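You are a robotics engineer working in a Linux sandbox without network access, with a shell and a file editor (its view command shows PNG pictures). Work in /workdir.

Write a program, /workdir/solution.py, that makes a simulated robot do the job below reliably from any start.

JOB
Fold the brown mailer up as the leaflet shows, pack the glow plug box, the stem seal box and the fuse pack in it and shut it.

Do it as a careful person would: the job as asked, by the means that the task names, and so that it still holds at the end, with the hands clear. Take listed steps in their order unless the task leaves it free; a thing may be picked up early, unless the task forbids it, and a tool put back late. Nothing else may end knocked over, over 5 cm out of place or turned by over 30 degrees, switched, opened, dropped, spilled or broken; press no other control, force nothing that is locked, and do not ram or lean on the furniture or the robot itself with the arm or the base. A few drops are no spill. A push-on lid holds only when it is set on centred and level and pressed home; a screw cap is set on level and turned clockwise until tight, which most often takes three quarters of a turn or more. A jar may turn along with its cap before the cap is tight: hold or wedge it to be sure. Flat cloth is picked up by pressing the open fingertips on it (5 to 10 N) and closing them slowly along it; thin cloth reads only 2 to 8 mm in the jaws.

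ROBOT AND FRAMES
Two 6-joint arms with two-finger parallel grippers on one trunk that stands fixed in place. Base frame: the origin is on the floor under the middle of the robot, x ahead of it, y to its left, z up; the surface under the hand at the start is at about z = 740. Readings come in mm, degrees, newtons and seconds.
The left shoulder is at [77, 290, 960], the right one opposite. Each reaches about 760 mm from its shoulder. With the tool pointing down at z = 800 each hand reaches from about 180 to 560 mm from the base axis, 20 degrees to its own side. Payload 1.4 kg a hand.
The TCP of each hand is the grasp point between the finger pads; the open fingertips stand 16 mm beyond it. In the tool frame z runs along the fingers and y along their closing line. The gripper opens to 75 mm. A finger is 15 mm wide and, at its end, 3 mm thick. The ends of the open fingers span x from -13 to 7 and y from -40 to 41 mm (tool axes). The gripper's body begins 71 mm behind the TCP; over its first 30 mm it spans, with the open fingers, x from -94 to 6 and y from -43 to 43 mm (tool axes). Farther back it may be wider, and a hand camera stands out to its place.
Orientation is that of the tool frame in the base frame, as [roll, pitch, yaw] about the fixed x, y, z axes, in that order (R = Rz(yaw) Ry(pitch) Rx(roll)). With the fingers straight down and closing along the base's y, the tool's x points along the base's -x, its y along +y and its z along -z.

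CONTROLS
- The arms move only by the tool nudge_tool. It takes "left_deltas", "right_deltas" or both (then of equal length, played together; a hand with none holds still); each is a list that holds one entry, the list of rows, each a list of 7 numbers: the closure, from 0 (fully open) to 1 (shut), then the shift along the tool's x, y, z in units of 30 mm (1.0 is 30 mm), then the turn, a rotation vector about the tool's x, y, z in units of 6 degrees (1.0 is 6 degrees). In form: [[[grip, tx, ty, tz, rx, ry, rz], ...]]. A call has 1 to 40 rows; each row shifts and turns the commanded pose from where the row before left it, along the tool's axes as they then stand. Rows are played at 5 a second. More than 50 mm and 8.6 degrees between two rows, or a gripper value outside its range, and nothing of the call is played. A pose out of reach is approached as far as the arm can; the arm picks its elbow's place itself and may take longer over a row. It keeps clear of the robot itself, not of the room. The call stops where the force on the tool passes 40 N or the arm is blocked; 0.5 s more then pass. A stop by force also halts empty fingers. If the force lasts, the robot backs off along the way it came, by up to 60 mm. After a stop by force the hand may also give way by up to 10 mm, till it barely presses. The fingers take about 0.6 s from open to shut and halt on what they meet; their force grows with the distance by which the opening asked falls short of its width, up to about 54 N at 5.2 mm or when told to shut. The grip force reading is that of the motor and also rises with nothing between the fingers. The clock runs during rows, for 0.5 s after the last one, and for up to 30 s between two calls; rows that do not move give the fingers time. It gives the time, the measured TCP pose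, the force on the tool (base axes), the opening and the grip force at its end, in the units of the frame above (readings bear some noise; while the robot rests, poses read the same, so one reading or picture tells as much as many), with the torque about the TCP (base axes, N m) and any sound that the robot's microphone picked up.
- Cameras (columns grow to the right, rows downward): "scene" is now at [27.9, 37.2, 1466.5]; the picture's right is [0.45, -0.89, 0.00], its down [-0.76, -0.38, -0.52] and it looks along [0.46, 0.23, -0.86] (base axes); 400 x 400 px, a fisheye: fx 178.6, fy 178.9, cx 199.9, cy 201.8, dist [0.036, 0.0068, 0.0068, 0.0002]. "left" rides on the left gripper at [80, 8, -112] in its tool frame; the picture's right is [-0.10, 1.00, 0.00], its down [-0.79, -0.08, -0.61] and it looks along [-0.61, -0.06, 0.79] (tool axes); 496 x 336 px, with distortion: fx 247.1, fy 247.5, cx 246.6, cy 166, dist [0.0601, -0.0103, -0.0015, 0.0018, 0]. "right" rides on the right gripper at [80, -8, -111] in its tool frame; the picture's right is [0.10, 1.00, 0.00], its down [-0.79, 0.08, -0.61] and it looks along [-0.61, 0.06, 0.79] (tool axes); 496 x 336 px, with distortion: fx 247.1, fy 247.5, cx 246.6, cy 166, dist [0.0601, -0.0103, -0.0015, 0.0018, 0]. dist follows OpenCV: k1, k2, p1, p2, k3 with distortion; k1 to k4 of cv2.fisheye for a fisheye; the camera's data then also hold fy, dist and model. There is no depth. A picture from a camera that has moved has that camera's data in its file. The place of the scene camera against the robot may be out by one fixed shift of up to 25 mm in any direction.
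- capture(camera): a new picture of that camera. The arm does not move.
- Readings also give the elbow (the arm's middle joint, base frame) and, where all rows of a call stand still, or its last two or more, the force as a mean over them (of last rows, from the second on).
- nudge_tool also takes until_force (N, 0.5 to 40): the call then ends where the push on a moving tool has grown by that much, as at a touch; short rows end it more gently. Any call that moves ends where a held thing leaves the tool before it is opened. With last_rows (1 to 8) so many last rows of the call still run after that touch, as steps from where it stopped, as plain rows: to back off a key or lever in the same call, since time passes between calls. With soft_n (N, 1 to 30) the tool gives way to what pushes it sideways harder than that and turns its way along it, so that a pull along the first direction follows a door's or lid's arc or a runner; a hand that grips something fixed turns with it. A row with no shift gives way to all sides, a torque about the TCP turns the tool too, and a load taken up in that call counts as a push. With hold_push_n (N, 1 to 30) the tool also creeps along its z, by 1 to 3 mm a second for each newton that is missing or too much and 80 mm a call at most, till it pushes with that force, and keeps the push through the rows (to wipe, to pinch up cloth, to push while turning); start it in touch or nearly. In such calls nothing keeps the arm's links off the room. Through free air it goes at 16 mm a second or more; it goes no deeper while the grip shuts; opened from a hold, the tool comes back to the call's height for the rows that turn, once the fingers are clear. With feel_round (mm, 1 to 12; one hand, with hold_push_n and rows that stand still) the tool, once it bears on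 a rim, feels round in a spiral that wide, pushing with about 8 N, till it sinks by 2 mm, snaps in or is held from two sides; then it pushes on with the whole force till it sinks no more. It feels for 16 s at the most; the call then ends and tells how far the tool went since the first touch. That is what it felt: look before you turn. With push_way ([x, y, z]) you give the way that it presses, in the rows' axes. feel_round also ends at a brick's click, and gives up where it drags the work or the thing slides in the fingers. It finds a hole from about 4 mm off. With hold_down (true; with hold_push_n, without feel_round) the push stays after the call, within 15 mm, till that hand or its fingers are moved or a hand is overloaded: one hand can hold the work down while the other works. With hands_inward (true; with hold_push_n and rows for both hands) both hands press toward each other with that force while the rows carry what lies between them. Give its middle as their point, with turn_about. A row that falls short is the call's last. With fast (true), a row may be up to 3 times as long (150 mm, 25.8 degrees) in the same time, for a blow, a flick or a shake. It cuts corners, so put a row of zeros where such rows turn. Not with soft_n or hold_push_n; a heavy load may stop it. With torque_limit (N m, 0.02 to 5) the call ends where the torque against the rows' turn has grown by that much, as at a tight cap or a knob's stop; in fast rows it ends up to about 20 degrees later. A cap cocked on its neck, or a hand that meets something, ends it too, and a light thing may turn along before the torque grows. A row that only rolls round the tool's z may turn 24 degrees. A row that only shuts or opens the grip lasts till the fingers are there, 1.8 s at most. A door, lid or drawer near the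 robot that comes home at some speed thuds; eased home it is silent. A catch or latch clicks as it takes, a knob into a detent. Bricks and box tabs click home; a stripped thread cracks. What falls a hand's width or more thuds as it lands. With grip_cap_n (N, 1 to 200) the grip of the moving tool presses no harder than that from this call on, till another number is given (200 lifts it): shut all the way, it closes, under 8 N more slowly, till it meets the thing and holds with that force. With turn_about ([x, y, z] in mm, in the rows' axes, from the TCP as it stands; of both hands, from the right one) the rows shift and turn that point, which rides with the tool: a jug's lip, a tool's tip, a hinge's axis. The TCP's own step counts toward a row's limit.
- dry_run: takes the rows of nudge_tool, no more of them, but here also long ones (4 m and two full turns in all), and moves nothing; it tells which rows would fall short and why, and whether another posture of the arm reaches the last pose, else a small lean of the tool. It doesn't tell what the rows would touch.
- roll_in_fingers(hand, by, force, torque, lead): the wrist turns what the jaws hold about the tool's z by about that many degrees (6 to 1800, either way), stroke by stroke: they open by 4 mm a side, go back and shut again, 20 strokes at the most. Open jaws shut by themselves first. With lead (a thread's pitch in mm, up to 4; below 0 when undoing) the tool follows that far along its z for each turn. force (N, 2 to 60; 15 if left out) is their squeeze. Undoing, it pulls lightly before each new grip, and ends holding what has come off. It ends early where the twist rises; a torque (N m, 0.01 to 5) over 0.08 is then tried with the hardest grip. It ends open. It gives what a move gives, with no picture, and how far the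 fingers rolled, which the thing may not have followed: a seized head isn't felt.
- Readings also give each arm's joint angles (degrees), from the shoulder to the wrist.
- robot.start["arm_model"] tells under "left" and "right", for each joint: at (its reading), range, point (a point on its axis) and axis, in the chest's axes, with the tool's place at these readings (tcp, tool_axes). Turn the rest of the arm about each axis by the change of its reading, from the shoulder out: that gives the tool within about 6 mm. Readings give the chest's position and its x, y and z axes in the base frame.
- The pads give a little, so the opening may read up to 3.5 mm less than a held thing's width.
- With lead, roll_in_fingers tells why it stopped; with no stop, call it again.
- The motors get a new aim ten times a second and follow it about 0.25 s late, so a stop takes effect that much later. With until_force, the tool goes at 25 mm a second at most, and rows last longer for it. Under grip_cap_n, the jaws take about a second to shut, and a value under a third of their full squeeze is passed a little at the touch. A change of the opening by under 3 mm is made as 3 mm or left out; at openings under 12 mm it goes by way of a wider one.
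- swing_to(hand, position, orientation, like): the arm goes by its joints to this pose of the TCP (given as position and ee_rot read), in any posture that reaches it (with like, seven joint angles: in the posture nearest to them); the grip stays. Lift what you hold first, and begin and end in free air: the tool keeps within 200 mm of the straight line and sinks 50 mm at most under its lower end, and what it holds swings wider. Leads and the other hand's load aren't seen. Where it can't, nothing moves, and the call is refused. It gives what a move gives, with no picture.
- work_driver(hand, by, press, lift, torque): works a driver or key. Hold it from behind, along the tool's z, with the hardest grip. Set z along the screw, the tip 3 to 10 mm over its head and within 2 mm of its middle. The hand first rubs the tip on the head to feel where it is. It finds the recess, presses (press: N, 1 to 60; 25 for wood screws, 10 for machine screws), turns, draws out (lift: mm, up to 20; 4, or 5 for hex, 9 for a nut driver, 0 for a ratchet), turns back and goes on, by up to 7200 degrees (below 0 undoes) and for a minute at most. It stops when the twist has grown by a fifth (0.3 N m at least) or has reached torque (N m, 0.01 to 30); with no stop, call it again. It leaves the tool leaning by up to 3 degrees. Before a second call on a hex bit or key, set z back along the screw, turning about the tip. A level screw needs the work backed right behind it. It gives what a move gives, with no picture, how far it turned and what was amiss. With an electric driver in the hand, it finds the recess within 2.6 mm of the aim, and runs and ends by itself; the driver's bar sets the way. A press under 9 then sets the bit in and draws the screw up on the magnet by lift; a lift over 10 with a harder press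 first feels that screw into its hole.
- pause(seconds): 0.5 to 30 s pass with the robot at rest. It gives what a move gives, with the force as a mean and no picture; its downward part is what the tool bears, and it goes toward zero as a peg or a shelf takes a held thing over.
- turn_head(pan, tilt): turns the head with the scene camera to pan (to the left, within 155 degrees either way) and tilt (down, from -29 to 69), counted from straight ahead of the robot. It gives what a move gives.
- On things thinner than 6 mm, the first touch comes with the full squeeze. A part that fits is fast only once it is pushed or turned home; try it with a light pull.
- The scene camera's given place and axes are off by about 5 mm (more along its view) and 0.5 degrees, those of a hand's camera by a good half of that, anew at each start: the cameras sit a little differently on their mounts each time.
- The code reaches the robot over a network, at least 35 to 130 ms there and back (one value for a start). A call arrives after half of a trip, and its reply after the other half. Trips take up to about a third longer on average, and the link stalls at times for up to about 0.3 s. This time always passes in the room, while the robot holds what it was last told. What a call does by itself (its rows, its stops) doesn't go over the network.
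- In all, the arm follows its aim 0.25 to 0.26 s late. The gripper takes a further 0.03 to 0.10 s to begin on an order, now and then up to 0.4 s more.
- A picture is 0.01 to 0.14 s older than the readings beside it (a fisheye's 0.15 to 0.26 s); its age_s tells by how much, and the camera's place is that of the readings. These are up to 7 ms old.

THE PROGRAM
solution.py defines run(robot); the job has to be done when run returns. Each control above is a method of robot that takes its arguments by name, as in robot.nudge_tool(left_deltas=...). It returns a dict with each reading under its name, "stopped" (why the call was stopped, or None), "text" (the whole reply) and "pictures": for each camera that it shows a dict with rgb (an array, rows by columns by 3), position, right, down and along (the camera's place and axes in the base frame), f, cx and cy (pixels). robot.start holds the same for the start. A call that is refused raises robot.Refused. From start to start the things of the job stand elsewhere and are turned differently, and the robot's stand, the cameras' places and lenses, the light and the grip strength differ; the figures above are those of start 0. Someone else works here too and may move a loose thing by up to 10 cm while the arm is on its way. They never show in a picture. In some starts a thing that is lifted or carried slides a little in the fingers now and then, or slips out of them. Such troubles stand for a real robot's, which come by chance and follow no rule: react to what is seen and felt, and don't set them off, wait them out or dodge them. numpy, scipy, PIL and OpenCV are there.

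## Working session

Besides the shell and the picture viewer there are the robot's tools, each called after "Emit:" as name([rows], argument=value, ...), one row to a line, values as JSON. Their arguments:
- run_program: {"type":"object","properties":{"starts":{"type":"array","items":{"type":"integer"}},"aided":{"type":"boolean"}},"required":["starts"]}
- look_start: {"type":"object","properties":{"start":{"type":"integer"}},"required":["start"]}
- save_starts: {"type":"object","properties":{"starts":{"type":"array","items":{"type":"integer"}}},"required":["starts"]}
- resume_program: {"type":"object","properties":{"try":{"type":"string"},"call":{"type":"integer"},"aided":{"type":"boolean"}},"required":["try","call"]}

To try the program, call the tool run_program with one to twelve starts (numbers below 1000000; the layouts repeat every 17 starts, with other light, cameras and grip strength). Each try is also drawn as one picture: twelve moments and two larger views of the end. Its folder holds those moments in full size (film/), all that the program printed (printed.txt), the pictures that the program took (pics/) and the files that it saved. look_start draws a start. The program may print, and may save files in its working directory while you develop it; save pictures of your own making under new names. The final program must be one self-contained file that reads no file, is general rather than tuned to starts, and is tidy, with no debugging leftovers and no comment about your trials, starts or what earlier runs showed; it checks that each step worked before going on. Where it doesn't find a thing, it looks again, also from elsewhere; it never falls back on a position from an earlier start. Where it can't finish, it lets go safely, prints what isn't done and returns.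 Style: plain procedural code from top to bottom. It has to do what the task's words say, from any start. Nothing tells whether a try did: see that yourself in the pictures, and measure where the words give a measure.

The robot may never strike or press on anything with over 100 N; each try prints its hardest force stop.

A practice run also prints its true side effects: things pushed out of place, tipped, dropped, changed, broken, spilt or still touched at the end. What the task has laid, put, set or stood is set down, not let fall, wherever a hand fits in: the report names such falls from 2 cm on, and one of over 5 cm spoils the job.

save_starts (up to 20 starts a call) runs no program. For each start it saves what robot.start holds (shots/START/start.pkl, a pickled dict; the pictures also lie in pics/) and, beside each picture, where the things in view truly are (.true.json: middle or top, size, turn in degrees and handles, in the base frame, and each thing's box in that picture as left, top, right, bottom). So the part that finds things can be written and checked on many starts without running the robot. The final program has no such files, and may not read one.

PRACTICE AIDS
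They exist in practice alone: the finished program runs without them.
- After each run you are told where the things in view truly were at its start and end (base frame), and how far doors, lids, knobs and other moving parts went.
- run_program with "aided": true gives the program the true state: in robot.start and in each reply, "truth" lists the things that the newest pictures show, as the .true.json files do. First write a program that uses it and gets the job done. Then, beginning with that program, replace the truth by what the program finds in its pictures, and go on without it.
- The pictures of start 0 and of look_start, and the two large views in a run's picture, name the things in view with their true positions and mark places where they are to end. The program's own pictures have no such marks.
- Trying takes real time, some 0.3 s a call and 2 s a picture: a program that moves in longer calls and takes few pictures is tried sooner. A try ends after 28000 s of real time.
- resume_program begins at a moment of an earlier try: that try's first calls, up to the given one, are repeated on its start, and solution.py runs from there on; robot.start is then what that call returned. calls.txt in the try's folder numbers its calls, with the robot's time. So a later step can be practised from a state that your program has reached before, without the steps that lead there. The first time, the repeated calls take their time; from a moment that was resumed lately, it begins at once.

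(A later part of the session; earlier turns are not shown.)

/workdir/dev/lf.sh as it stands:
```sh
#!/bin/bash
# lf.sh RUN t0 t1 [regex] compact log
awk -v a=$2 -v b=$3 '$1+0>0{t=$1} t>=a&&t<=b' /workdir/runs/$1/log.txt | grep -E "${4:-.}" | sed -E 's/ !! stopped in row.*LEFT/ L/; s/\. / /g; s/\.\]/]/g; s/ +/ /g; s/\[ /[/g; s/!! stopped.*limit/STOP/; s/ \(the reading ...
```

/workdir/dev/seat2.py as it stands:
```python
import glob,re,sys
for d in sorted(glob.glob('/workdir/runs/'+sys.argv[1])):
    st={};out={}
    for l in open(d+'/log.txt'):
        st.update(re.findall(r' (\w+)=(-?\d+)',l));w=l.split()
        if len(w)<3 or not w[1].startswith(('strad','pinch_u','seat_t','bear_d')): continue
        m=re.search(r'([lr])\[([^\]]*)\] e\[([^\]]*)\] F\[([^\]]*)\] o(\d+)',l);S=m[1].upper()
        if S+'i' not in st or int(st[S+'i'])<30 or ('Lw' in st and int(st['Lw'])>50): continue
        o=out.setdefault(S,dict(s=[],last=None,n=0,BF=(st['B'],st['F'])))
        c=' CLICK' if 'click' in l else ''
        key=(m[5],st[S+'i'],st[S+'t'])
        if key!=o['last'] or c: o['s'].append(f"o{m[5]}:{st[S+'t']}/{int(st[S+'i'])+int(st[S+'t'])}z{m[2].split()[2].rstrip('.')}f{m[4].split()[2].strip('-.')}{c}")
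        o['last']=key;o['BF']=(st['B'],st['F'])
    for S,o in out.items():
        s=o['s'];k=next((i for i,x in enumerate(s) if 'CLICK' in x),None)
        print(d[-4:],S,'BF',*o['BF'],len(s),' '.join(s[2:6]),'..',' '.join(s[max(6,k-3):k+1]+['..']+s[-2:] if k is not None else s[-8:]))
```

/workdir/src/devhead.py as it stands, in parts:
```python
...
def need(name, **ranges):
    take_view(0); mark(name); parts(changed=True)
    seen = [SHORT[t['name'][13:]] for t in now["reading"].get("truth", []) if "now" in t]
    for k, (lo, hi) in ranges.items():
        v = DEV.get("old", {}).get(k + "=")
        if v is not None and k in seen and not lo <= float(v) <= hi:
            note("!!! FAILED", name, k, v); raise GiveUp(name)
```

Emit:
run_program(starts=[1751,1758,1761,1754,1760,1762,1763,1764], aided=true)

```text
start 1751: the program ran to its end; ended at 1187 s after 621 calls; force stops 0; side effects: none; picture: runs/072_start1751/film.png
truly, at the start (base frame, mm): brown mailer middle [425.0, 25.0, 741.0], turned -102.0 degrees; glow plug box middle [462.0, 378.0, 748.0], turned -87.0 degrees; brown mailer inside top [428.0, 24.0, 743.0], turned -102.0 degrees; stem seal box middle [365.0, -343.0, 748.0], turned 170.0 degrees; fuse pack middle [514.0, -360.0, 748.0], turned 35.0 degrees; brown mailer right front ear middle [304.0, -80.0, 741.0], turned to -0.0 degrees (shut 90.0, open 0.0); brown mailer right wall top middle [388.0, -151.0, 741.0], turned to 0.0 degrees (shut 90.0, open 0.0); brown mailer right inner wall middle [380.0, -190.0, 741.0], turned to 0.0 degrees (shut 90.0, open 0.0); brown mailer right outer wall middle [396.0, -112.0, 741.0], turned to 0.0 degrees (shut 90.0, open 0.0); brown mailer front wall middle [329.0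, 45.0, 741.0], turned to 0.0 degrees (shut 90.0, open 0.0); brown mailer right back ear middle [493.0, -120.0, 741.0], turned to 0.0 degrees (shut 90.0, open 0.0); brown mailer left inner wall middle [469.0, 239.0, 741.0], turned to 0.0 degrees (shut 90.0, open 0.0); brown mailer left front ear middle [356.0, 170.0, 741.0], turned to -0.0 degrees (shut 90.0, open 0.0); brown mailer back wall middle [521.0, 5.0, 741.0], turned to -0.0 degrees (shut 90.0, open 0.0); brown mailer left wall top middle [461.0, 201.0, 741.0], turned to 0.0 degrees (shut 90.0, open 0.0); brown mailer right lid wing middle [591.0, -132.0, 741.0], turned to 0.0 degrees (shut 90.0, open 0.0)
truly, at the end (base frame, mm): brown mailer middle [420.0, 7.0, 741.0], turned -91.0 degrees; glow plug box middle [425.0, 3.0, 768.0], turned 87.0 degrees; stem seal box middle [420.0, 36.0, 751.0], turned 179.0 degrees; fuse pack middle [417.0, -27.0, 751.0], turned -2.0 degrees
truly, parts that move: brown mailer right front ear turns from 90 (shut) to 0 (open) degrees: -0 at the start, -4.1 to 164.9 on the way, 89.6 at the end; brown mailer right wall top turns from 90 (shut) to 0 (open) degrees: 0 at the start, -0.1 to 99.4 on the way, 90.3 at the end; brown mailer right inner wall turns from 90 (shut) to 0 (open) degrees: 0 at the start, 0 to 111.6 on the way, 89.1 at the end; brown mailer right outer wall turns from 90 (shut) to 0 (open) degrees: 0 at the start, 0 to 90.4 on the way, 89.6 at the end; brown mailer front wall turns from 90 (shut) to 0 (open) degrees: 0 at the start, -0.1 to 125 on the way, 89.3 at the end; brown mailer right back ear turns from 90 (shut) to 0 (open) degrees: 0 at the start, 0 to 172 on the way, 89.5 at the end; brown mailer left inner wall turns from 90 (shut) to 0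 (open) degrees: 0 at the start, -0.2 to 111.7 on the way, 87.8 at the end; brown mailer left front ear turns from 90 (shut) to 0 (open) degrees: -0 at the start, -0 to 164.5 on the way, 89.5 at the end

start 1758: the program ran to its end; ended at 1353 s after 714 calls; force stops 0; side effects: none; picture: runs/072_start1758/film.png
truly, at the start (base frame, mm): brown mailer middle [347.0, 171.0, 741.0], turned -99.0 degrees; glow plug box middle [288.0, 499.0, 748.0], turned -134.0 degrees; brown mailer inside top [351.0, 171.0, 743.0], turned -99.0 degrees; stem seal box middle [424.0, -156.0, 748.0], turned 95.0 degrees; fuse pack middle [237.0, -204.0, 748.0], turned -105.0 degrees; brown mailer right inner wall middle [311.0, -45.0, 741.0], turned to 0.0 degrees (shut 90.0, open 0.0); brown mailer left outer wall middle [370.0, 309.0, 741.0], turned to 0.0 degrees (shut 90.0, open 0.0); brown mailer right wall top middle [317.0, -6.0, 741.0], turned to 0.0 degrees (shut 90.0, open 0.0); brown mailer left wall top middle [377.0, 349.0, 741.0], turned to 0.0 degrees (shut 90.0, open 0.0); brown mailer left front ear middle [273.0, 313.0, 741.0], turned to -0.0 degrees (shut 90.0, open 0.0); brown mailer right outer wall middle [324.0, 33.0, 741.0], turned to -0.0 degrees (shut 90.0, open 0.0); brown mailer left inner wall middle [383.0, 387.0, 741.0], turned to 0.0 degrees (shut 90.0, open 0.0); brown mailer right front ear middle [231.0, 61.0, 741.0], turned to -0.0 degrees (shut 90.0, open 0.0); brown mailer left back ear middle [463.0, 281.0, 741.0], turned to 0.0 degrees (shut 90.0, open 0.0); brown mailer right back ear middle [421.0, 29.0, 741.0], turned to 0.0 degrees (shut 90.0, open 0.0); brown mailer front wall middle [251.0, 187.0, 741.0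], turned to 0.0 degrees (shut 90.0, open 0.0)
truly, at the end (base frame, mm): brown mailer middle [423.0, 9.0, 741.0], turned -92.0 degrees; glow plug box middle [425.0, 1.0, 768.0], turned 87.0 degrees; stem seal box middle [419.0, 34.0, 751.0], turned -1.0 degrees; fuse pack middle [419.0, -30.0, 751.0], turned 178.0 degrees
truly, parts that move: brown mailer right inner wall turns from 90 (shut) to 0 (open) degrees: 0 at the start, 0 to 112 on the way, 88.3 at the end; brown mailer left outer wall turns from 90 (shut) to 0 (open) degrees: 0 at the start, -1.4 to 90.3 on the way, 89.6 at the end; brown mailer right wall top turns from 90 (shut) to 0 (open) degrees: 0 at the start, -0.1 to 98.8 on the way, 91.1 at the end; brown mailer left wall top turns from 90 (shut) to 0 (open) degrees: 0 at the start, -0.1 to 99.7 on the way, 91.8 at the end; brown mailer left front ear turns from 90 (shut) to 0 (open) degrees: -0 at the start, -0 to 165.7 on the way, 89.6 at the end; brown mailer right outer wall turns from 90 (shut) to 0 (open) degrees: -0 at the start, -0 to 90.4 on the way, 89.6 at the end; brown mailer left inner wall turns from 90 (shut) to 0 (open) degrees: 0 at the start, 0 to 110 on the way, 87.6 at the end; brown mailer right front ear turns from 90 (shut) to 0 (open) degrees: -0 at the start, -3.9 to 164.6 on the way, 89.5 at the end

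start 1761: the program ran to its end; ended at 1374 s after 748 calls; force stops 0; side effects: none; picture: runs/072_start1761/film.png
truly, at the start (base frame, mm): brown mailer middle [370.0, -74.0, 741.0], turned 48.0 degrees; brown mailer inside top [367.0, -71.0, 743.0], turned 48.0 degrees; stem seal box middle [257.0, -389.0, 748.0], turned 24.0 degrees; fuse pack middle [392.0, -339.0, 748.0], turned -46.0 degrees; brown mailer lid middle [226.0, 56.0, 741.0], turned to -0.0 degrees (shut 90.0, open 0.0); brown mailer back wall middle [297.0, -8.0, 741.0], turned to -0.0 degrees (shut 90.0, open 0.0); brown mailer left front ear middle [356.0, -234.0, 741.0], turned to -0.0 degrees (shut 90.0, open 0.0); brown mailer right lid wing middle [306.0, 145.0, 741.0], turned to 0.0 degrees (shut 90.0, open 0.0); brown mailer right back ear middle [384.0, 85.0, 741.0], turned to 0.0 degrees (shut 90.0, open 0.0); brown mailer tuck flap middle [157.0, 119.0, 741.0], turned to -0.0 degrees (shut 90.0, open 0.0); brown mailer left wall top middle [249.0, -208.0, 741.0], turned to 0.0 degrees (shut 90.0, open 0.0); brown mailer left back ear middle [213.0, -104.0, 741.0], turned to 0.0 degrees (shut 90.0, open 0.0); brown mailer left outer wall middle [276.0, -178.0, 741.0], turned to 0.0 degrees (shut 90.0, open 0.0); brown mailer left inner wall middle [223.0, -237.0, 741.0], turned to 0.0 degrees (shut 90.0, open 0.0); brown mailer front wall middle [442.0, -140.0, 741.0], turned to 0.0 degrees (shut 90.0, open 0.0); brown mailer right outer wall middle [464.0, 30.0, 741.0], turned to -0.0 degrees (shut 90.0, open 0.0)
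truly, at the end (base frame, mm): brown mailer middle [415.0, 3.0, 741.0], turned -93.0 degrees; glow plug box middle [417.0, -3.0, 768.0], turned 85.0 degrees; stem seal box middle [412.0, 32.0, 751.0], turned -3.0 degrees; fuse pack middle [409.0, -31.0, 751.0], turned -3.0 degrees
truly, parts that move: brown mailer lid turns from 90 (shut) to 0 (open) degrees: -0 at the start, -3 to 91.5 on the way, 91.5 at the end; brown mailer back wall turns from 90 (shut) to 0 (open) degrees: -0 at the start, -0.1 to 132.8 on the way, 90.7 at the end; brown mailer left front ear turns from 90 (shut) to 0 (open) degrees: -0 at the start, -0 to 164.9 on the way, 89.5 at the end; brown mailer right lid wing turns from 90 (shut) to 0 (open) degrees: 0 at the start, -1.2 to 172 on the way, 91.6 at the end; brown mailer right back ear turns from 90 (shut) to 0 (open) degrees: 0 at the start, 0 to 172 on the way, 89.6 at the end; brown mailer tuck flap turns from 90 (shut) to 0 (open) degrees: -0 at the start, -0 to 115.6 on the way, 88.1 at the end; brown mailer left wall top turns from 90 (shut) to 0 (open) degrees: 0 at the start, -0.1 to 99.7 on the way, 88.3 at the end; brown mailer left back ear turns from 90 (shut) to 0 (open) degrees: 0 at the start, -0.3 to 163.4 on the way, 89.6 at the end

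start 1754: the program ran to its end; ended at 1368 s after 746 calls; force stops 0; side effects: none; picture: runs/072_start1754/film.png
truly, at the start (base frame, mm): brown mailer middle [396.0, 10.0, 741.0], turned 49.0 degrees; glow plug box middle [449.0, 433.0, 748.0], turned -152.0 degrees; brown mailer inside top [393.0, 13.0, 743.0], turned 49.0 degrees; stem seal box middle [400.0, -398.0, 748.0], turned -130.0 degrees; fuse pack middle [609.0, -204.0, 748.0], turned -109.0 degrees; brown mailer back wall middle [322.0, 74.0, 741.0], turned to -0.0 degrees (shut 90.0, open 0.0); brown mailer lid middle [249.0, 137.0, 741.0], turned to -0.0 degrees (shut 90.0, open 0.0); brown mailer right back ear middle [406.0, 170.0, 741.0], turned to 0.0 degrees (shut 90.0, open 0.0); brown mailer left wall top middle [279.0, -126.0, 741.0], turned to 0.0 degrees (shut 90.0, open 0.0); brown mailer left inner wall middle [253.0, -156.0, 741.0], turned to 0.0 degrees (shut 90.0, open 0.0); brown mailer right lid wing middle [327.0, 228.0, 741.0], turned to 0.0 degrees (shut 90.0, open 0.0); brown mailer left outer wall middle [305.0, -96.0, 741.0], turned to 0.0 degrees (shut 90.0, open 0.0); brown mailer left front ear middle [386.0, -149.0, 741.0], turned to -0.0 degrees (shut 90.0, open 0.0); brown mailer left back ear middle [240.0, -23.0, 741.0], turned to 0.0 degrees (shut 90.0, open 0.0); brown mailer left lid wing middle [171.0, 47.0, 741.0], turned to 0.0 degrees (shut 90.0, open 0.0); brown mailer tuck flap middle [178.0, 198.0, 741.0], turned to -0.0 degrees (shut 90.0, open 0.0)
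truly, at the end (base frame, mm): brown mailer middle [418.0, 11.0, 741.0], turned -91.0 degrees; glow plug box middle [423.0, 5.0, 768.0], turned 88.0 degrees; stem seal box middle [416.0, 37.0, 751.0], turned 179.0 degrees; fuse pack middle [413.0, -24.0, 751.0], turned 180.0 degrees; brown mailer left wall top middle [420.0, 111.0, 815.0], turned to 89.3 degrees (shut 90.0, open 0.0)
truly, parts that move: brown mailer back wall turns from 90 (shut) to 0 (open) degrees: -0 at the start, -0 to 133.4 on the way, 90.7 at the end; brown mailer lid turns from 90 (shut) to 0 (open) degrees: -0 at the start, -2.8 to 91.5 on the way, 91.5 at the end; brown mailer right back ear turns from 90 (shut) to 0 (open) degrees: 0 at the start, 0 to 172 on the way, 89.5 at the end; brown mailer left wall top turns from 90 (shut) to 0 (open) degrees: 0 at the start, -0.3 to 99.6 on the way, 89.3 at the end; brown mailer left inner wall turns from 90 (shut) to 0 (open) degrees: 0 at the start, -0.1 to 108.8 on the way, 90.2 at the end; brown mailer right lid wing turns from 90 (shut) to 0 (open) degrees: 0 at the start, -0.8 to 172 on the way, 91.6 at the end; brown mailer left outer wall turns from 90 (shut) to 0 (open) degrees: 0 at the start, -1.2 to 90.3 on the way, 89.6 at the end; brown mailer left front ear turns from 90 (shut) to 0 (open) degrees: -0 at the start, -0 to 163.8 on the way, 89.5 at the end

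start 1760: the program ran to its end; ended at 1395 s after 775 calls; force stops 0; side effects: none; picture: runs/072_start1760/film.png
truly, at the start (base frame, mm): brown mailer middle [471.0, -20.0, 741.0], turned 29.0 degrees; glow plug box middle [562.0, 383.0, 748.0], turned 3.0 degrees; brown mailer inside top [469.0, -17.0, 743.0], turned 29.0 degrees; stem seal box middle [360.0, -342.0, 748.0], turned -126.0 degrees; fuse pack middle [682.0, -259.0, 748.0], turned 10.0 degrees; brown mailer left lid wing middle [273.0, 93.0, 741.0], turned to 0.0 degrees (shut 90.0, open 0.0); brown mailer lid middle [378.0, 150.0, 741.0], turned to -0.0 degrees (shut 90.0, open 0.0); brown mailer left back ear middle [313.0, 3.0, 741.0], turned to 0.0 degrees (shut 90.0, open 0.0); brown mailer tuck flap middle [333.0, 232.0, 741.0], turned to -0.0 degrees (shut 90.0, open 0.0); brown mailer back wall middle [424.0, 66.0, 741.0], turned to -0.0 degrees (shut 90.0, open 0.0); brown mailer left front ear middle [405.0, -166.0, 741.0], turned to -0.0 degrees (shut 90.0, open 0.0); brown mailer left inner wall middle [279.0, -125.0, 741.0], turned to 0.0 degrees (shut 90.0, open 0.0); brown mailer left wall top middle [313.0, -106.0, 741.0], turned to 0.0 degrees (shut 90.0, open 0.0); brown mailer left outer wall middle [348.0, -87.0, 741.0], turned to -0.0 degrees (shut 90.0, open 0.0); brown mailer right lid wing middle [482.0, 208.0, 741.0], turned to 0.0 degrees (shut 90.0, open 0.0); brown mailer right back ear middle [537.0, 126.0, 741.0], turned to 0.0 degrees (shut 90.0, open 0.0)
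truly, at the end (base frame, mm): brown mailer middle [421.0, 11.0, 741.0], turned -92.0 degrees; glow plug box middle [427.0, 4.0, 768.0], turned -93.0 degrees; stem seal box middle [422.0, 36.0, 751.0], turned 177.0 degrees; fuse pack middle [418.0, -26.0, 751.0], turned -1.0 degrees; brown mailer left wall top middle [425.0, 112.0, 814.0], turned to 91.4 degrees (shut 90.0, open 0.0)
truly, parts that move: brown mailer left lid wing turns from 90 (shut) to 0 (open) degrees: 0 at the start, -2.9 to 172 on the way, 91.6 at the end; brown mailer lid turns from 90 (shut) to 0 (open) degrees: -0 at the start, -2.4 to 91.5 on the way, 91.5 at the end; brown mailer left back ear turns from 90 (shut) to 0 (open) degrees: 0 at the start, -0.3 to 168.5 on the way, 89.6 at the end; brown mailer tuck flap turns from 90 (shut) to 0 (open) degrees: -0 at the start, -0 to 113.2 on the way, 88.1 at the end; brown mailer back wall turns from 90 (shut) to 0 (open) degrees: -0 at the start, -0 to 132.8 on the way, 90.7 at the end; brown mailer left front ear turns from 90 (shut) to 0 (open) degrees: -0 at the start, -0 to 165.5 on the way, 89.5 at the end; brown mailer left inner wall turns from 90 (shut) to 0 (open) degrees: 0 at the start, 0 to 111.8 on the way, 88.1 at the end; brown mailer left wall top turns from 90 (shut) to 0 (open) degrees: 0 at the start, -0.1 to 99.3 on the way, 91.4 at the end

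start 1762: the program ran to its end; ended at 1348 s after 718 calls; force stops 0; side effects: none; picture: runs/072_start1762/film.png
truly, at the start (base frame, mm): brown mailer middle [442.0, -40.0, 741.0], turned -110.0 degrees; glow plug box middle [430.0, 303.0, 748.0], turned 161.0 degrees; brown mailer inside top [445.0, -42.0, 743.0], turned -110.0 degrees; stem seal box middle [295.0, -435.0, 748.0], turned 1.0 degrees; fuse pack middle [420.0, -378.0, 748.0], turned 25.0 degrees; brown mailer right inner wall middle [365.0, -246.0, 741.0], turned to 0.0 degrees (shut 90.0, open 0.0); brown mailer right wall top middle [379.0, -209.0, 741.0], turned to 0.0 degrees (shut 90.0, open 0.0); brown mailer right outer wall middle [393.0, -172.0, 741.0], turned to 0.0 degrees (shut 90.0, open 0.0); brown mailer right front ear middle [306.0, -126.0, 741.0], turned to -0.0 degrees (shut 90.0, open 0.0); brown mailer front wall middle [350.0, -6.0, 741.0], turned to 0.0 degrees (shut 90.0, open 0.0); brown mailer right back ear middle [488.0, -194.0, 741.0], turned to 0.0 degrees (shut 90.0, open 0.0); brown mailer left front ear middle [396.0, 113.0, 741.0], turned to -0.0 degrees (shut 90.0, open 0.0); brown mailer left outer wall middle [490.0, 91.0, 741.0], turned to 0.0 degrees (shut 90.0, open 0.0); brown mailer right lid wing middle [582.0, -220.0, 741.0], turned to 0.0 degrees (shut 90.0, open 0.0); brown mailer left wall top middle [504.0, 128.0, 741.0], turned to 0.0 degrees (shut 90.0, open 0.0); brown mailer back wall middle [534.0, -75.0, 741.0], turned to -0.0 degrees (shut 90.0, open 0.0)
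truly, at the end (base frame, mm): brown mailer middle [418.0, 13.0, 741.0], turned -93.0 degrees; glow plug box middle [422.0, 9.0, 768.0], turned 86.0 degrees; stem seal box middle [415.0, 38.0, 751.0], turned -2.0 degrees; fuse pack middle [412.0, -24.0, 751.0], turned -2.0 degrees; brown mailer left wall top middle [423.0, 113.0, 814.0], turned to 91.6 degrees (shut 90.0, open 0.0)
truly, parts that move: brown mailer right inner wall turns from 90 (shut) to 0 (open) degrees: 0 at the start, 0 to 112.6 on the way, 89.9 at the end; brown mailer right wall top turns from 90 (shut) to 0 (open) degrees: 0 at the start, -0.1 to 99.2 on the way, 89.6 at the end; brown mailer right outer wall turns from 90 (shut) to 0 (open) degrees: 0 at the start, 0 to 90.4 on the way, 89.6 at the end; brown mailer right front ear turns from 90 (shut) to 0 (open) degrees: -0 at the start, -4 to 165 on the way, 89.5 at the end; brown mailer front wall turns from 90 (shut) to 0 (open) degrees: 0 at the start, -0.1 to 123.9 on the way, 89.4 at the end; brown mailer right back ear turns from 90 (shut) to 0 (open) degrees: 0 at the start, 0 to 171.9 on the way, 89.5 at the end; brown mailer left front ear turns from 90 (shut) to 0 (open) degrees: -0 at the start, -0 to 164.8 on the way, 89.6 at the end; brown mailer left outer wall turns from 90 (shut) to 0 (open) degrees: 0 at the start, -1.2 to 90.3 on the way, 89.6 at the end

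start 1763: the program ran to its end; ended at 1408 s after 702 calls; force stops 2, the hardest at 46 N; side effects: none; picture: runs/072_start1763/film.png
truly, at the start (base frame, mm): brown mailer middle [419.0, 242.0, 741.0], turned -123.0 degrees; glow plug box middle [305.0, 460.0, 748.0], turned -52.0 degrees; brown mailer inside top [422.0, 240.0, 743.0], turned -123.0 degrees; stem seal box middle [427.0, -347.0, 748.0], turned 145.0 degrees; fuse pack middle [437.0, -41.0, 748.0], turned 5.0 degrees; brown mailer front wall middle [337.0, 296.0, 741.0], turned to 0.0 degrees (shut 90.0, open 0.0); brown mailer right front ear middle [268.0, 188.0, 741.0], turned to -0.0 degrees (shut 90.0, open 0.0); brown mailer left front ear middle [408.0, 402.0, 741.0], turned to -0.0 degrees (shut 90.0, open 0.0); brown mailer right outer wall middle [343.0, 125.0, 741.0], turned to 0.0 degrees (shut 90.0, open 0.0); brown mailer left outer wall middle [495.0, 360.0, 741.0], turned to 0.0 degrees (shut 90.0, open 0.0); brown mailer right wall top middle [321.0, 92.0, 741.0], turned to 0.0 degrees (shut 90.0, open 0.0); brown mailer left wall top middle [517.0, 393.0, 741.0], turned to 0.0 degrees (shut 90.0, open 0.0); brown mailer back wall middle [501.0, 189.0, 741.0], turned to -0.0 degrees (shut 90.0, open 0.0); brown mailer right inner wall middle [299.0, 59.0, 741.0], turned to 0.0 degrees (shut 90.0, open 0.0); brown mailer left inner wall middle [539.0, 426.0, 741.0], turned to 0.0 degrees (shut 90.0, open 0.0); brown mailer right back ear middle [430.0, 83.0, 741.0], turned to 0.0 degrees (shut 90.0, open 0.0)
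truly, at the end (base frame, mm): brown mailer middle [419.0, 13.0, 741.0], turned -93.0 degrees; glow plug box middle [419.0, 5.0, 768.0], turned -95.0 degrees; stem seal box middle [417.0, 39.0, 751.0], turned 177.0 degrees; fuse pack middle [415.0, -23.0, 751.0], turned -3.0 degrees; brown mailer left wall top middle [425.0, 113.0, 814.0], turned to 92.0 degrees (shut 90.0, open 0.0)
truly, parts that move: brown mailer front wall turns from 90 (shut) to 0 (open) degrees: 0 at the start, -0.2 to 124.6 on the way, 89.4 at the end; brown mailer right front ear turns from 90 (shut) to 0 (open) degrees: -0 at the start, -4.3 to 164.9 on the way, 89.5 at the end; brown mailer left front ear turns from 90 (shut) to 0 (open) degrees: -0 at the start, -0 to 165.8 on the way, 89.6 at the end; brown mailer right outer wall turns from 90 (shut) to 0 (open) degrees: 0 at the start, 0 to 90.4 on the way, 89.6 at the end; brown mailer left outer wall turns from 90 (shut) to 0 (open) degrees: 0 at the start, -1.3 to 90.3 on the way, 89.6 at the end; brown mailer right wall top turns from 90 (shut) to 0 (open) degrees: 0 at the start, -0.2 to 99.5 on the way, 89.9 at the end; brown mailer left wall top turns from 90 (shut) to 0 (open) degrees: 0 at the start, -0.1 to 99.6 on the way, 92 at the end; brown mailer back wall turns from 90 (shut) to 0 (open) degrees: -0 at the start, -0 to 134.1 on the way, 90.7 at the end

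start 1764: the program crashed; ended at 1061 s after 578 calls; force stops 0; side effects: none; picture: runs/072_start1764/film.png
truly, at the start (base frame, mm): brown mailer middle [358.0, -139.0, 741.0], turned -117.0 degrees; glow plug box middle [262.0, 333.0, 748.0], turned 137.0 degrees; brown mailer inside top [361.0, -141.0, 743.0], turned -117.0 degrees; stem seal box middle [291.0, -458.0, 748.0], turned -82.0 degrees; fuse pack middle [513.0, -485.0, 748.0], turned -118.0 degrees; brown mailer right inner wall middle [259.0, -335.0, 741.0], turned to 0.0 degrees (shut 90.0, open 0.0); brown mailer right wall top middle [277.0, -300.0, 741.0], turned to 0.0 degrees (shut 90.0, open 0.0); brown mailer left front ear middle [329.0, 18.0, 741.0], turned to -0.0 degrees (shut 90.0, open 0.0); brown mailer right outer wall middle [295.0, -264.0, 741.0], turned to 0.0 degrees (shut 90.0, open 0.0); brown mailer front wall middle [271.0, -95.0, 741.0], turned to 0.0 degrees (shut 90.0, open 0.0); brown mailer right back ear middle [387.0, -297.0, 741.0], turned to 0.0 degrees (shut 90.0, open 0.0); brown mailer left outer wall middle [421.0, -14.0, 741.0], turned to 0.0 degrees (shut 90.0, open 0.0); brown mailer right front ear middle [214.0, -210.0, 741.0], turned to -0.0 degrees (shut 90.0, open 0.0); brown mailer left wall top middle [439.0, 22.0, 741.0], turned to 0.0 degrees (shut 90.0, open 0.0); brown mailer right lid wing middle [478.0, -333.0, 741.0], turned to 0.0 degrees (shut 90.0, open 0.0); brown mailer left inner wall middle [456.0, 57.0, 741.0], turned to 0.0 degrees (shut 90.0, open 0.0)
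truly, at the end (base frame, mm): brown mailer middle [422.0, 9.0, 741.0], turned -94.0 degrees; glow plug box middle [462.0, 399.0, 748.0], turned 149.0 degrees; brown mailer inside top [426.0, 8.0, 743.0], turned -94.0 degrees; stem seal box middle [423.0, 38.0, 751.0], turned -3.0 degrees; fuse pack middle [419.0, -25.0, 751.0], turned 177.0 degrees; leaflet middle [676.0, 340.0, 873.0], turned -94.0 degrees; brown mailer left outer wall middle [428.0, 112.0, 778.0], turned to 89.6 degrees (shut 90.0, open 0.0); brown mailer left inner wall middle [428.0, 105.0, 778.0], turned to 87.9 degrees (shut 90.0, open 0.0); brown mailer left wall top middle [428.0, 109.0, 814.0], turned to 91.5 degrees (shut 90.0, open 0.0); brown mailer left lid wing middle [493.0, 124.0, 875.0], turned to -1.3 degrees (shut 90.0, open 0.0); brown mailer back wall middle [483.0, 5.0, 778.0], turned to 89.6 degrees (shut 90.0, open 0.0); brown mailer front wall middle [360.0, 13.0, 778.0], turned to 89.6 degrees (shut 90.0, open 0.0); brown mailer lid middle [484.0, 4.0, 874.0], turned to -0.1 degrees (shut 90.0, open 0.0); brown mailer tuck flap middle [485.0, 4.0, 967.0], turned to -0.0 degrees (shut 90.0, open 0.0)
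truly, parts that move: brown mailer right inner wall turns from 90 (shut) to 0 (open) degrees: 0 at the start, 0 to 111.8 on the way, 90.6 at the end; brown mailer right wall top turns from 90 (shut) to 0 (open) degrees: 0 at the start, -0.1 to 99.5 on the way, 88.9 at the end; brown mailer left front ear turns from 90 (shut) to 0 (open) degrees: -0 at the start, -0 to 164.9 on the way, 89.6 at the end; brown mailer right outer wall turns from 90 (shut) to 0 (open) degrees: 0 at the start, 0 to 90.4 on the way, 89.6 at the end; brown mailer front wall turns from 90 (shut) to 0 (open) degrees: 0 at the start, 0 to 124.5 on the way, 89.6 at the end; brown mailer right back ear turns from 90 (shut) to 0 (open) degrees: 0 at the start, 0 to 172 on the way, 89.6 at the end; brown mailer left outer wall turns from 90 (shut) to 0 (open) degrees: 0 at the start, -0.9 to 90.3 on the way, 89.6 at the end; brown mailer right front ear turns from 90 (shut) to 0 (open) degrees: -0 at the start, -3.9 to 165.7 on the way, 89.5 at the end
Traceback (most recent call last):
  File "solution.py", line 1909, in run
    do()
    ~~^^
  File "solution.py", line 1620, in pack_cartons
    if in_mailer(place) or put_in(waiting[0], place):
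                           ~~~~~~^^^^^^^^^^^^^^^^^^^
  File "solution.py", line 1602, in put_in
    if pick_up(side, name, handier_way(side, place, grip), grip):
       ~~~~~~~^^^^^^^^^^^^^^^^^^^^^^^^^^^^^^^^^^^^^^^^^^^^^^^^^^
  File "solution.py", line 926, in pick_up
    move({side: at_carton(place, grip, level + 2.5 + width / 2 * slope, width + 10)}, rest=2)
    ~~~~^^^^^^^^^^^^^^^^^^^^^^^^^^^^^^^^^^^^^^^^^^^^^^^^^^^^^^^^^^^^^^^^^^^^^^^^^^^^^^^^^^^^^
  File "solution.py", line 270, in move
    report(paths)  #dev
    ~~~~~~^^^^^^^
  File "solution.py", line 1874, in report
    note(s, parts(changed=True), *(["!!"] if extra and "heard" not in extra[0] else []), *extra)
            ~~~~~^^^^^^^^^^^^^^
  File "solution.py", line 1859, in parts
    d.update({SHORT[t['name'][13:]] + "=": f"{t['now']:.0f}".replace("-0", "0") for t in sorted(r.get("truth", []), key=lambda t: t["name"]) if "now" in t})
              ~~~~~^^^^^^^^^^^^^^^^
KeyError: 'release valve'
```

```bash
cd /workdir && sed -i 's/if "now" in t})/if "now" in t and t["name"][13:] in SHORT})/; s/if "now" in t\]/if "now" in t and t["name"][13:] in SHORT]/' src/devhead.py && cat dev/sum.sh && for d in runs/072_*; do echo $d; grep -E 'RETRY|!!|moved' $d/log.txt | grep -v "LEFT" | cut -c1-220; done; python3 dev/seat2.py '072*' | cut -c1-200
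```

```text
#!/bin/bash
n=${1:-$(ls -d /workdir/runs/*/ | sort -V | tail -1 | xargs basename | cut -d_ -f1)}
for d in $(ls -d /workdir/runs/${n}_*/ | sort -V); do s=${d##*start}; s=${s%/}
echo "## $(basename $d) L$((s%17)): $(grep MARK $d/log.txt | sed -E 's/=== MARK (.*) t ([0-9]+).*/\1@\2/' | tail -${2:-1} | tr '\n' ' ') $(grep -c ^park $d/log.txt) parks $(grep -E "RETRY|^moved" $d/log.txt | cut -c1-60| tr '\n' ' ')"
grep -E '!!' $d/log.txt | sed -E 's/^([0-9]+ [a-z_]+).*!! /\1 /; s/out of reach, approached as far as the arm can//; s/\(1 is at the shoulder\)//' | cut -c1-130 | head -4; grep -E "Error" $d/printed.txt | tail -1
done
runs/072_start1751
moved [ 356.    0. -103.] [ 376.    4. -101.]
runs/072_start1754
moved [436. -80.  17.] [432. -64.  25.]
moved [ 436. -160.   -3.] [ 440. -140.    5.]
moved [ 436. -200.  -23.] [ 444. -188.  -13.]
moved [ 396. -160.  -43.] [ 416. -172.  -31.]
moved [ 376. -140.  -53.] [ 392. -148.  -45.]
moved [ 356. -100.  -73.] [ 372. -116.  -63.]
moved [356. -20. -93.] [364. -44. -85.]
runs/072_start1758
runs/072_start1760
moved [436.   0.  -3.] [452.   0.   7.]
moved [436.   0. -23.] [444.   4. -11.]
moved [396.   0. -43.] [416.  -4. -33.]
moved [356.   0. -63.] [376.  -8. -55.]
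moved [ 356.    0. -103.] [360.  -8. -95.]
runs/072_start1761
moved [ 436. -160.   17.] [ 432. -152.   27.]
moved [ 436. -200.   -3.] [ 444. -192.    7.]
moved [ 436. -200.  -23.] [ 440. -200.  -15.]
moved [ 396. -200.  -43.] [ 408. -208.  -35.]
moved [ 356. -140.  -63.] [ 372. -160.  -55.]
moved [ 356. -100.  -83.] [ 360. -116.  -75.]
runs/072_start1762
1220 pinch_edge l[-202.   47.  228.] e[ -1.   7. -16.] F[ 4. -5.  1.] o66   !! left hand out of reach, approached as far as the arm can: row 5 (row 5: joint 4 at its end (1 is at the shoulder); short by 16.0 mm and 1.0 d
runs/072_start1763
moved [356. 160. -93.] [ 380.  184. -105.]
moved [356.  80. -83.] [364. 104. -89.]
moved [ 356.    0. -103.] [360.  20. -99.]
897 pinch_unde r[99. 19. 12.] e[-0.  3. 14.] F[ -4.   7. -16.] o15  box(387,2,-90) !! stopped in row 2 (right hand): the force on the tool passed its limit at 43 N (the readings are from after the stop); the commanded po
901 pinch_unde r[99. 20. 12.] e[-0.  1. 12.] F[ -3.   6. -17.] o15  Ri=89 !! stopped in row 2 (right hand): the force on the tool passed its limit at 46 N (the readings are from after the stop); the commanded pose is now
901 seat_tabs r[99. 20. 12.] e[0. 0. 0.] F[ -3.   6. -17.] o15   !! stopped in row 2 (right hand): the force on the tool passed its limit at 46 N (the readings are from after the stop); the commanded pose is now the me
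runs/072_start1764
moved [ 356.  -40. -103.] [ 356.  -56. -107.]
1751 R BF 89 90 22 o8:68/180z11f0 o22:69/177z10f1 o16:69/176z19f2 o16:70/175z17f2 .. o10:69/179z15f16 o16:70/179z16f12 o8:76/180z15f13 o16:81/180z15f8 CLICK .. o15:91/181z14f22 o30:90/179z22f2
1751 L BF 89 90 19 o8:68/180z12f0 o22:70/178z12f0 o16:69/177z20f3 o16:70/177z15f10 .. o15:69/179z15f8 o9:72/180z15f8 o15:80/180z15f3 o9:81/181z15f6 CLICK .. o15:92/180z13f21 o30:92/180z22f3
1754 R BF 88 90 23 o9:68/180z14f4 o22:70/175z12f0 o22:71/176z28f2 o14:71/176z20f2 .. o15:79/179z16f0 o9:80/181z16f0 o15:80/180z16f0 o8:80/180z16f0 CLICK .. o15:91/180z13f23 o30:91/180z22f3
1754 L BF 89 90 17 o9:71/180z12f0 o22:77/179z11f2 o22:78/179z28f3 o14:79/180z19f2 .. o14:79/179z17f2 o15:81/180z14f9 CLICK .. o14:89/179z14f1 o30:89/179z22f2
1758 R BF 88 91 18 o8:68/180z13f4 o22:71/175z12f0 o22:73/170z28f2 o16:73/173z22f8 .. o9:72/180z22f8 o15:76/180z20f3 o15:76/179z17f3 o15:80/179z13f4 CLICK .. o15:92/180z12f24 o30:91/179z20f3
1758 L BF 89 90 17 o8:70/180z10f0 o22:69/179z10f0 o14:69/179z18f1 o15:69/178z15f4 .. o15:70/179z14f12 o9:79/181z13f16 o15:80/179z15f1 o9:81/180z15f0 CLICK .. o14:92/180z13f23 o30:92/180z18f2
1760 R BF 90 90 23 o9:68/180z12f1 o22:69/173z13f0 o22:73/170z28f2 o16:72/173z22f8 .. o8:70/180z15f15 o16:69/179z15f14 o9:75/180z15f12 o15:82/179z14f10 CLICK .. o15:92/181z14f21 o30:91/180z22f2
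1760 L BF 90 89 15 o9:68/180z12f0 o22:70/178z12f2 o15:70/178z20f2 o9:70/180z14f10 .. o15:69/179z14f8 o9:73/180z14f7 o15:80/179z14f5 CLICK .. o14:92/180z12f17 o30:91/179z20f4
1761 R BF 89 90 22 o9:68/180z13f2 o22:70/178z13f0 o22:69/177z28f2 o15:69/177z19f1 .. o15:70/179z13f20 o10:69/179z13f22 o15:77/179z15f0 o15:80/179z13f5 CLICK .. o14:89/180z14f2 o30:89/180z21f2
1761 L BF 89 90 25 o8:68/180z11f1 o22:70/177z11f2 o22:69/176z28f2 o16:69/176z20f3 .. o15:77/179z16f0 o8:78/181z16f0 o16:78/179z16f0 o16:80/179z14f8 CLICK .. o16:88/179z15f0 o30:88/179z23f3
1762 R BF 88 91 20 o9:67/180z11f0 o22:71/172z12f0 o22:73/167z28f2 o16:74/173z23f15 .. o15:77/179z24f1 o15:78/180z21f1 o15:78/179z18f1 o15:81/180z14f10 CLICK .. o14:90/180z14f0 o30:90/180z22f2
1762 L BF 89 90 17 o9:70/180z10f0 o22:69/179z10f2 o22:69/178z28f2 o14:69/179z19f2 .. o14:69/178z17f2 o14:70/179z14f13 o9:75/181z14f11 o15:81/180z14f7 CLICK .. o14:92/180z13f19 o30:92/180z21f3
1763 R BF 88 89 29 o9:68/180z13f5 o22:72/174z13f1 o22:73/167z28f2 o16:73/172z22f10 .. o16:76/179z22f0 o16:77/180z18f2 o16:77/179z15f2 o16:81/180z13f10 CLICK .. o15:90/179z14f0 o30:90/179z23f2
1763 L BF 89 90 15 o9:71/180z10f0 o22:78/179z10f2 o22:79/179z28f2 o15:79/179z19f2 .. o15:80/179z17f3 CLICK .. o15:92/179z13f16 o30:92/179z21f3
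1764 R BF 90 91 24 o9:68/180z13f6 o22:70/178z13f0 o15:70/178z19f2 o15:70/177z14f12 .. o8:70/180z16f0 o15:69/179z16f1 o16:69/179z14f16 o9:81/180z13f19 CLICK .. o15:89/180z15f3 o30:89/179z23f4
1764 L BF 90 90 14 o9:68/180z11f2 o22:70/178z11f1 o15:70/178z20f3 o9:73/181z14f9 .. o15:80/179z14f7 CLICK .. o15:92/180z13f22 o30:92/180z21f2
```

View /workdir/runs/072_start1763/film.png

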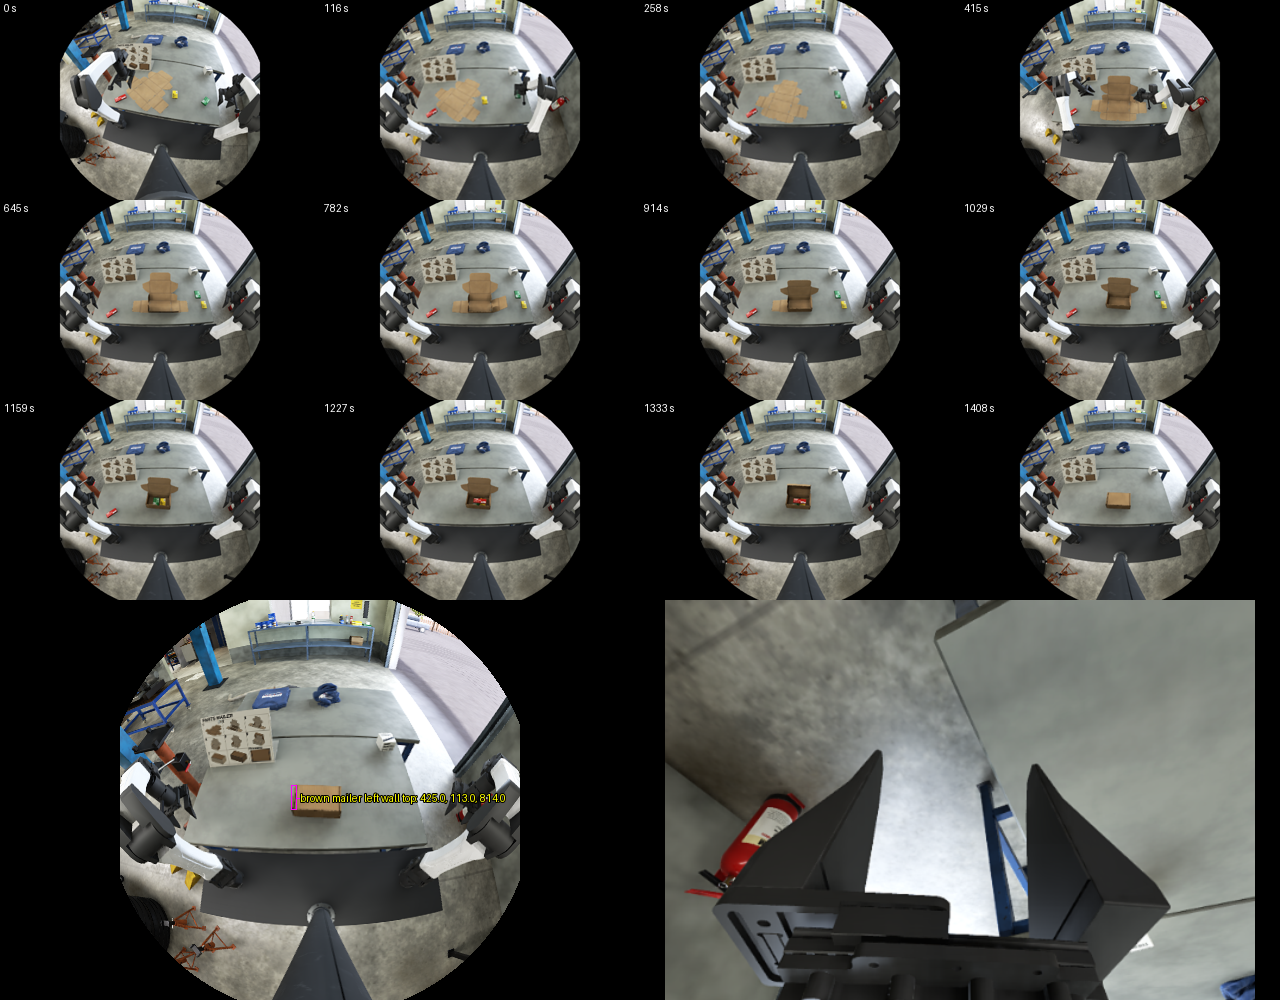

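```bash
cd /workdir && dev/lf.sh 072_start1763 835 905 | cut -c1-170; grep -h "MARK shut" runs/072*/log.txt | cut -c1-150; grep -h "^open" runs/072*/log.txt
```

```text
837 roll_side r[88 -2 43] e[-1 6 6] F[-1 0 -3] o31 box(385,1,-90) Lbe=94 Lfe=93 Rfe=91 Ri=42 Rt=99 L
838 move l[-74 -2 73] e[2 -5 -1] F[2 6 -14] o75 r[88 -2 40] e[-1 6 3] F[-3 1 -7] o31 Rbe=91 Ri=44 Rt=100
=== MARK rolled t 839.3 (385,1,-90) F=90 Lfe=93 Rfe=90 Ro=90 B=88 Lbe=94 Rbe=91 Ri=44 Rt=100 own [383 -0 -90]
841 lock_right l[-74 -3 72] e[1 -5 -2] F[1 2 -14] o63 box(386,1,-91) F=91 Lbe=92 Lw=-1 Ri=45 Rt=99
844 straddle_s r[86 -6 14] e[1 2 2] F[-2 1 -2] o37 B=91 Ri=58 Rt=98
846 straddle_s r[98 -5 14] e[0 3 2] F[-1 3 -3] o13 box(386,2,-91) Lbe=94 Lfe=95 Ri=107 Rt=69 L
848 move l[-75 -2 72] e[0 -4 -3] F[-0 0 -13] o62 r[96 -6 13] e[-1 2 1] F[0 -1 -1] o16 Lfe=94 Rbe=90 Ri=105 Rt=71
850 straddle_s r[99 -5 13] e[-1 3 1] F[-3 2 -5] o9 Lbe=95 Lfe=96 Ri=112 Rt=68
851 straddle_s r[98 -6 13] e[-2 2 1] F[0 -0 -1] o22 Ri=102 Rt=72
853 straddle_s r[96 14 28] e[-4 -4 -3] F[2 -3 2] o22 Ri=94 Ro=89 Rt=73
855 straddle_s r[97 17 22] e[-2 1 3] F[-2 3 -10] o16 box(387,3,-91) Ri=99 Ro=90
857 lock_right l[-73 -2 72] e[1 -5 -2] F[0 1 -14] o68 box(387,2,-91) B=89 F=89 Lbe=96
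857 find_slots r[97 17 22] e[-2 1 3] F[-1 4 -9] o16 
858 pinch_unde r[100 18 22] e[0 2 3] F[-1 5 -9] o8 box(387,3,-90) Lfe=97 Ri=111 Rt=69
861 pinch_unde r[100 18 22] e[0 2 3] F[1 -0 -0] o15 Ri=110
861 find_slots r[100 18 22] e[0 2 3] F[1 -0 -0] o15 
864 pinch_unde r[100 18 22] e[0 2 3] F[-1 1 -0] o9 Rt=70
865 pinch_unde r[100 18 22] e[0 2 3] F[-1 -0 1] o15 Rt=69
865 find_slots r[100 18 22] e[0 2 3] F[-1 -0 1] o15 
867 pinch_unde r[100 18 22] e[0 2 3] F[1 -1 -0] o9 Rt=70
869 pinch_unde r[100 18 22] e[0 2 3] F[-1 1 -1] o15 Rt=69
869 find_slots r[100 18 22] e[0 2 3] F[-1 1 -1] o15 
870 pinch_unde r[100 18 22] e[0 2 3] F[0 0 -0] o8 B=88 Ri=106 Rt=74
872 pinch_unde r[100 18 22] e[0 2 3] F[0 0 0] o16 Ri=103 Rt=76
873 pinch_unde r[101 16 18] e[1 -0 1] F[0 1 -2] o16 Rt=77
874 pinch_unde r[101 16 15] e[2 0 1] F[0 0 -2] o16 Ri=102
875 pinch_unde r[100 16 13] e[1 -0 1] F[-1 3 -10] o16 Ri=99 Rt=81 heard: click, click
876 pinch_unde r[100 16 12] e[0 -0 3] F[-1 4 -14] o16 Ri=92 Rt=88
877 pinch_unde r[100 16 11] e[0 0 5] F[-3 5 -18] o16 Ri=91 Rt=90
877 find_slots r[100 16 11] e[0 0 5] F[-3 5 -18] o16 
879 pinch_unde r[100 16 11] e[1 0 5] F[-4 6 -22] o9 Ri=90
882 pinch_unde r[99 17 13] e[-1 1 6] F[-1 1 -1] o15 
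884 release_ea l[-88 -4 93] e[-2 2 -5] F[-0 -2 1] o68 Lbe=85 Lfe=89
889 seat_tabs r[99 17 13] e[-1 1 6] F[-1 0 -0] o15 lid=0
891 pinch_unde r[100 17 13] e[-0 1 6] F[1 -1 -0] o8 box(387,4,-90) Lfe=88 Ri=91
892 pinch_unde r[99 17 13] e[-1 1 6] F[0 -1 -3] o15 box(386,2,-90) Ri=90 Rt=89
894 pinch_unde r[100 17 10] e[0 1 6] F[-6 11 -30] o15 Rt=90
895 pinch_unde r[101 16 8] e[1 0 6] F[-3 9 -30] o15 
896 pinch_unde r[101 16 6] e[1 -0 8] F[-5 11 -35] o15 
897 pinch_unde r[99 19 12] e[-0 3 14] F[-4 7 -16] o15 box(387,2,-90) STOP at 43 N
898 pinch_unde r[99 18 11] e[-0 -0 2] F[-2 8 -24] o15 
899 pinch_unde r[100 18 9] e[0 -1 4] F[-5 11 -30] o15 Rt=91
900 pinch_unde r[101 17 7] e[2 -2 4] F[-3 11 -33] o15 
901 pinch_unde r[99 20 12] e[-0 1 12] F[-3 6 -17] o15 Ri=89 STOP at 46 N
901 seat_tabs r[99 20 12] e[0 0 0] F[-3 6 -17] o15 STOP at 46 N
903 pinch_unde r[98 21 12] e[-1 1 0] F[-4 5 -15] o8 box(389,5,-90)
=== MARK shut t 1186.8 (420,7,-91) Lfe=90 Li=88 Lt=92 Ri=89 Rt=90 B=91 F=89 Lbe=90 Lw=92 Lo=90 lid=92 Rfe=90 Ro=90 Rbe=90 tuck=88 Rw=92 own [420.   7.
=== MARK shut t 1367.6 (418,11,-91) Lfe=90 Li=90 Lt=89 lid=92 Rbe=90 Rw=92 tuck=88 B=91 Lbe=90 Lw=92 Rfe=90 Ri=89 Ro=90 Rt=91 F=89 Lo=90 own [417.  12
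=== MARK shut t 1353.4 (423,9,-92) F=89 Lbe=90 Lfe=90 Li=88 Lo=90 Lt=92 B=91 Rbe=90 Rfe=90 Ro=90 Rt=91 Lw=92 lid=92 Rw=92 tuck=88 Ri=88 own [423.   9.
=== MARK shut t 1394.8 (421,11,-92) Lfe=90 Li=88 lid=92 Rw=92 tuck=88 B=91 Lbe=90 Lw=92 Lo=90 Lt=91 Rbe=90 Ro=90 Rt=91 Rfe=90 Ri=89 F=89 own [421.  11
=== MARK shut t 1374.0 (415,3,-93) Lbe=90 Lfe=90 Li=91 Lo=90 Lt=88 Rw=92 tuck=88 B=91 lid=92 Rbe=90 Rfe=90 Ri=91 Ro=90 Rt=88 F=89 Lw=92 own [417.   4.
=== MARK shut t 1348.2 (418,13,-93) Rfe=90 Ri=90 Ro=90 Rt=90 B=91 F=89 Lbe=90 Lfe=90 Li=88 Lo=90 Lt=92 Lw=99 lid=92 Rbe=90 Rw=94 tuck=88 own [421.  11
=== MARK shut t 1407.8 (419,13,-93) F=89 Lfe=90 Li=87 Lo=90 Lt=92 Rfe=90 Ro=90 B=91 Lbe=90 Rbe=90 Ri=90 Rw=92 Rt=90 Lw=92 lid=92 tuck=88 own [418.  12
open [np.float64(0.0), np.float64(0.0)]
open [np.float64(0.0), np.float64(0.0)]
open [np.float64(0.0), np.float64(0.0)]
open [np.float64(0.0), np.float64(0.0)]
open [np.float64(0.0), np.float64(0.0)]
open [np.float64(0.0), np.float64(0.0)]
open [np.float64(0.0), np.float64(0.0)]
```

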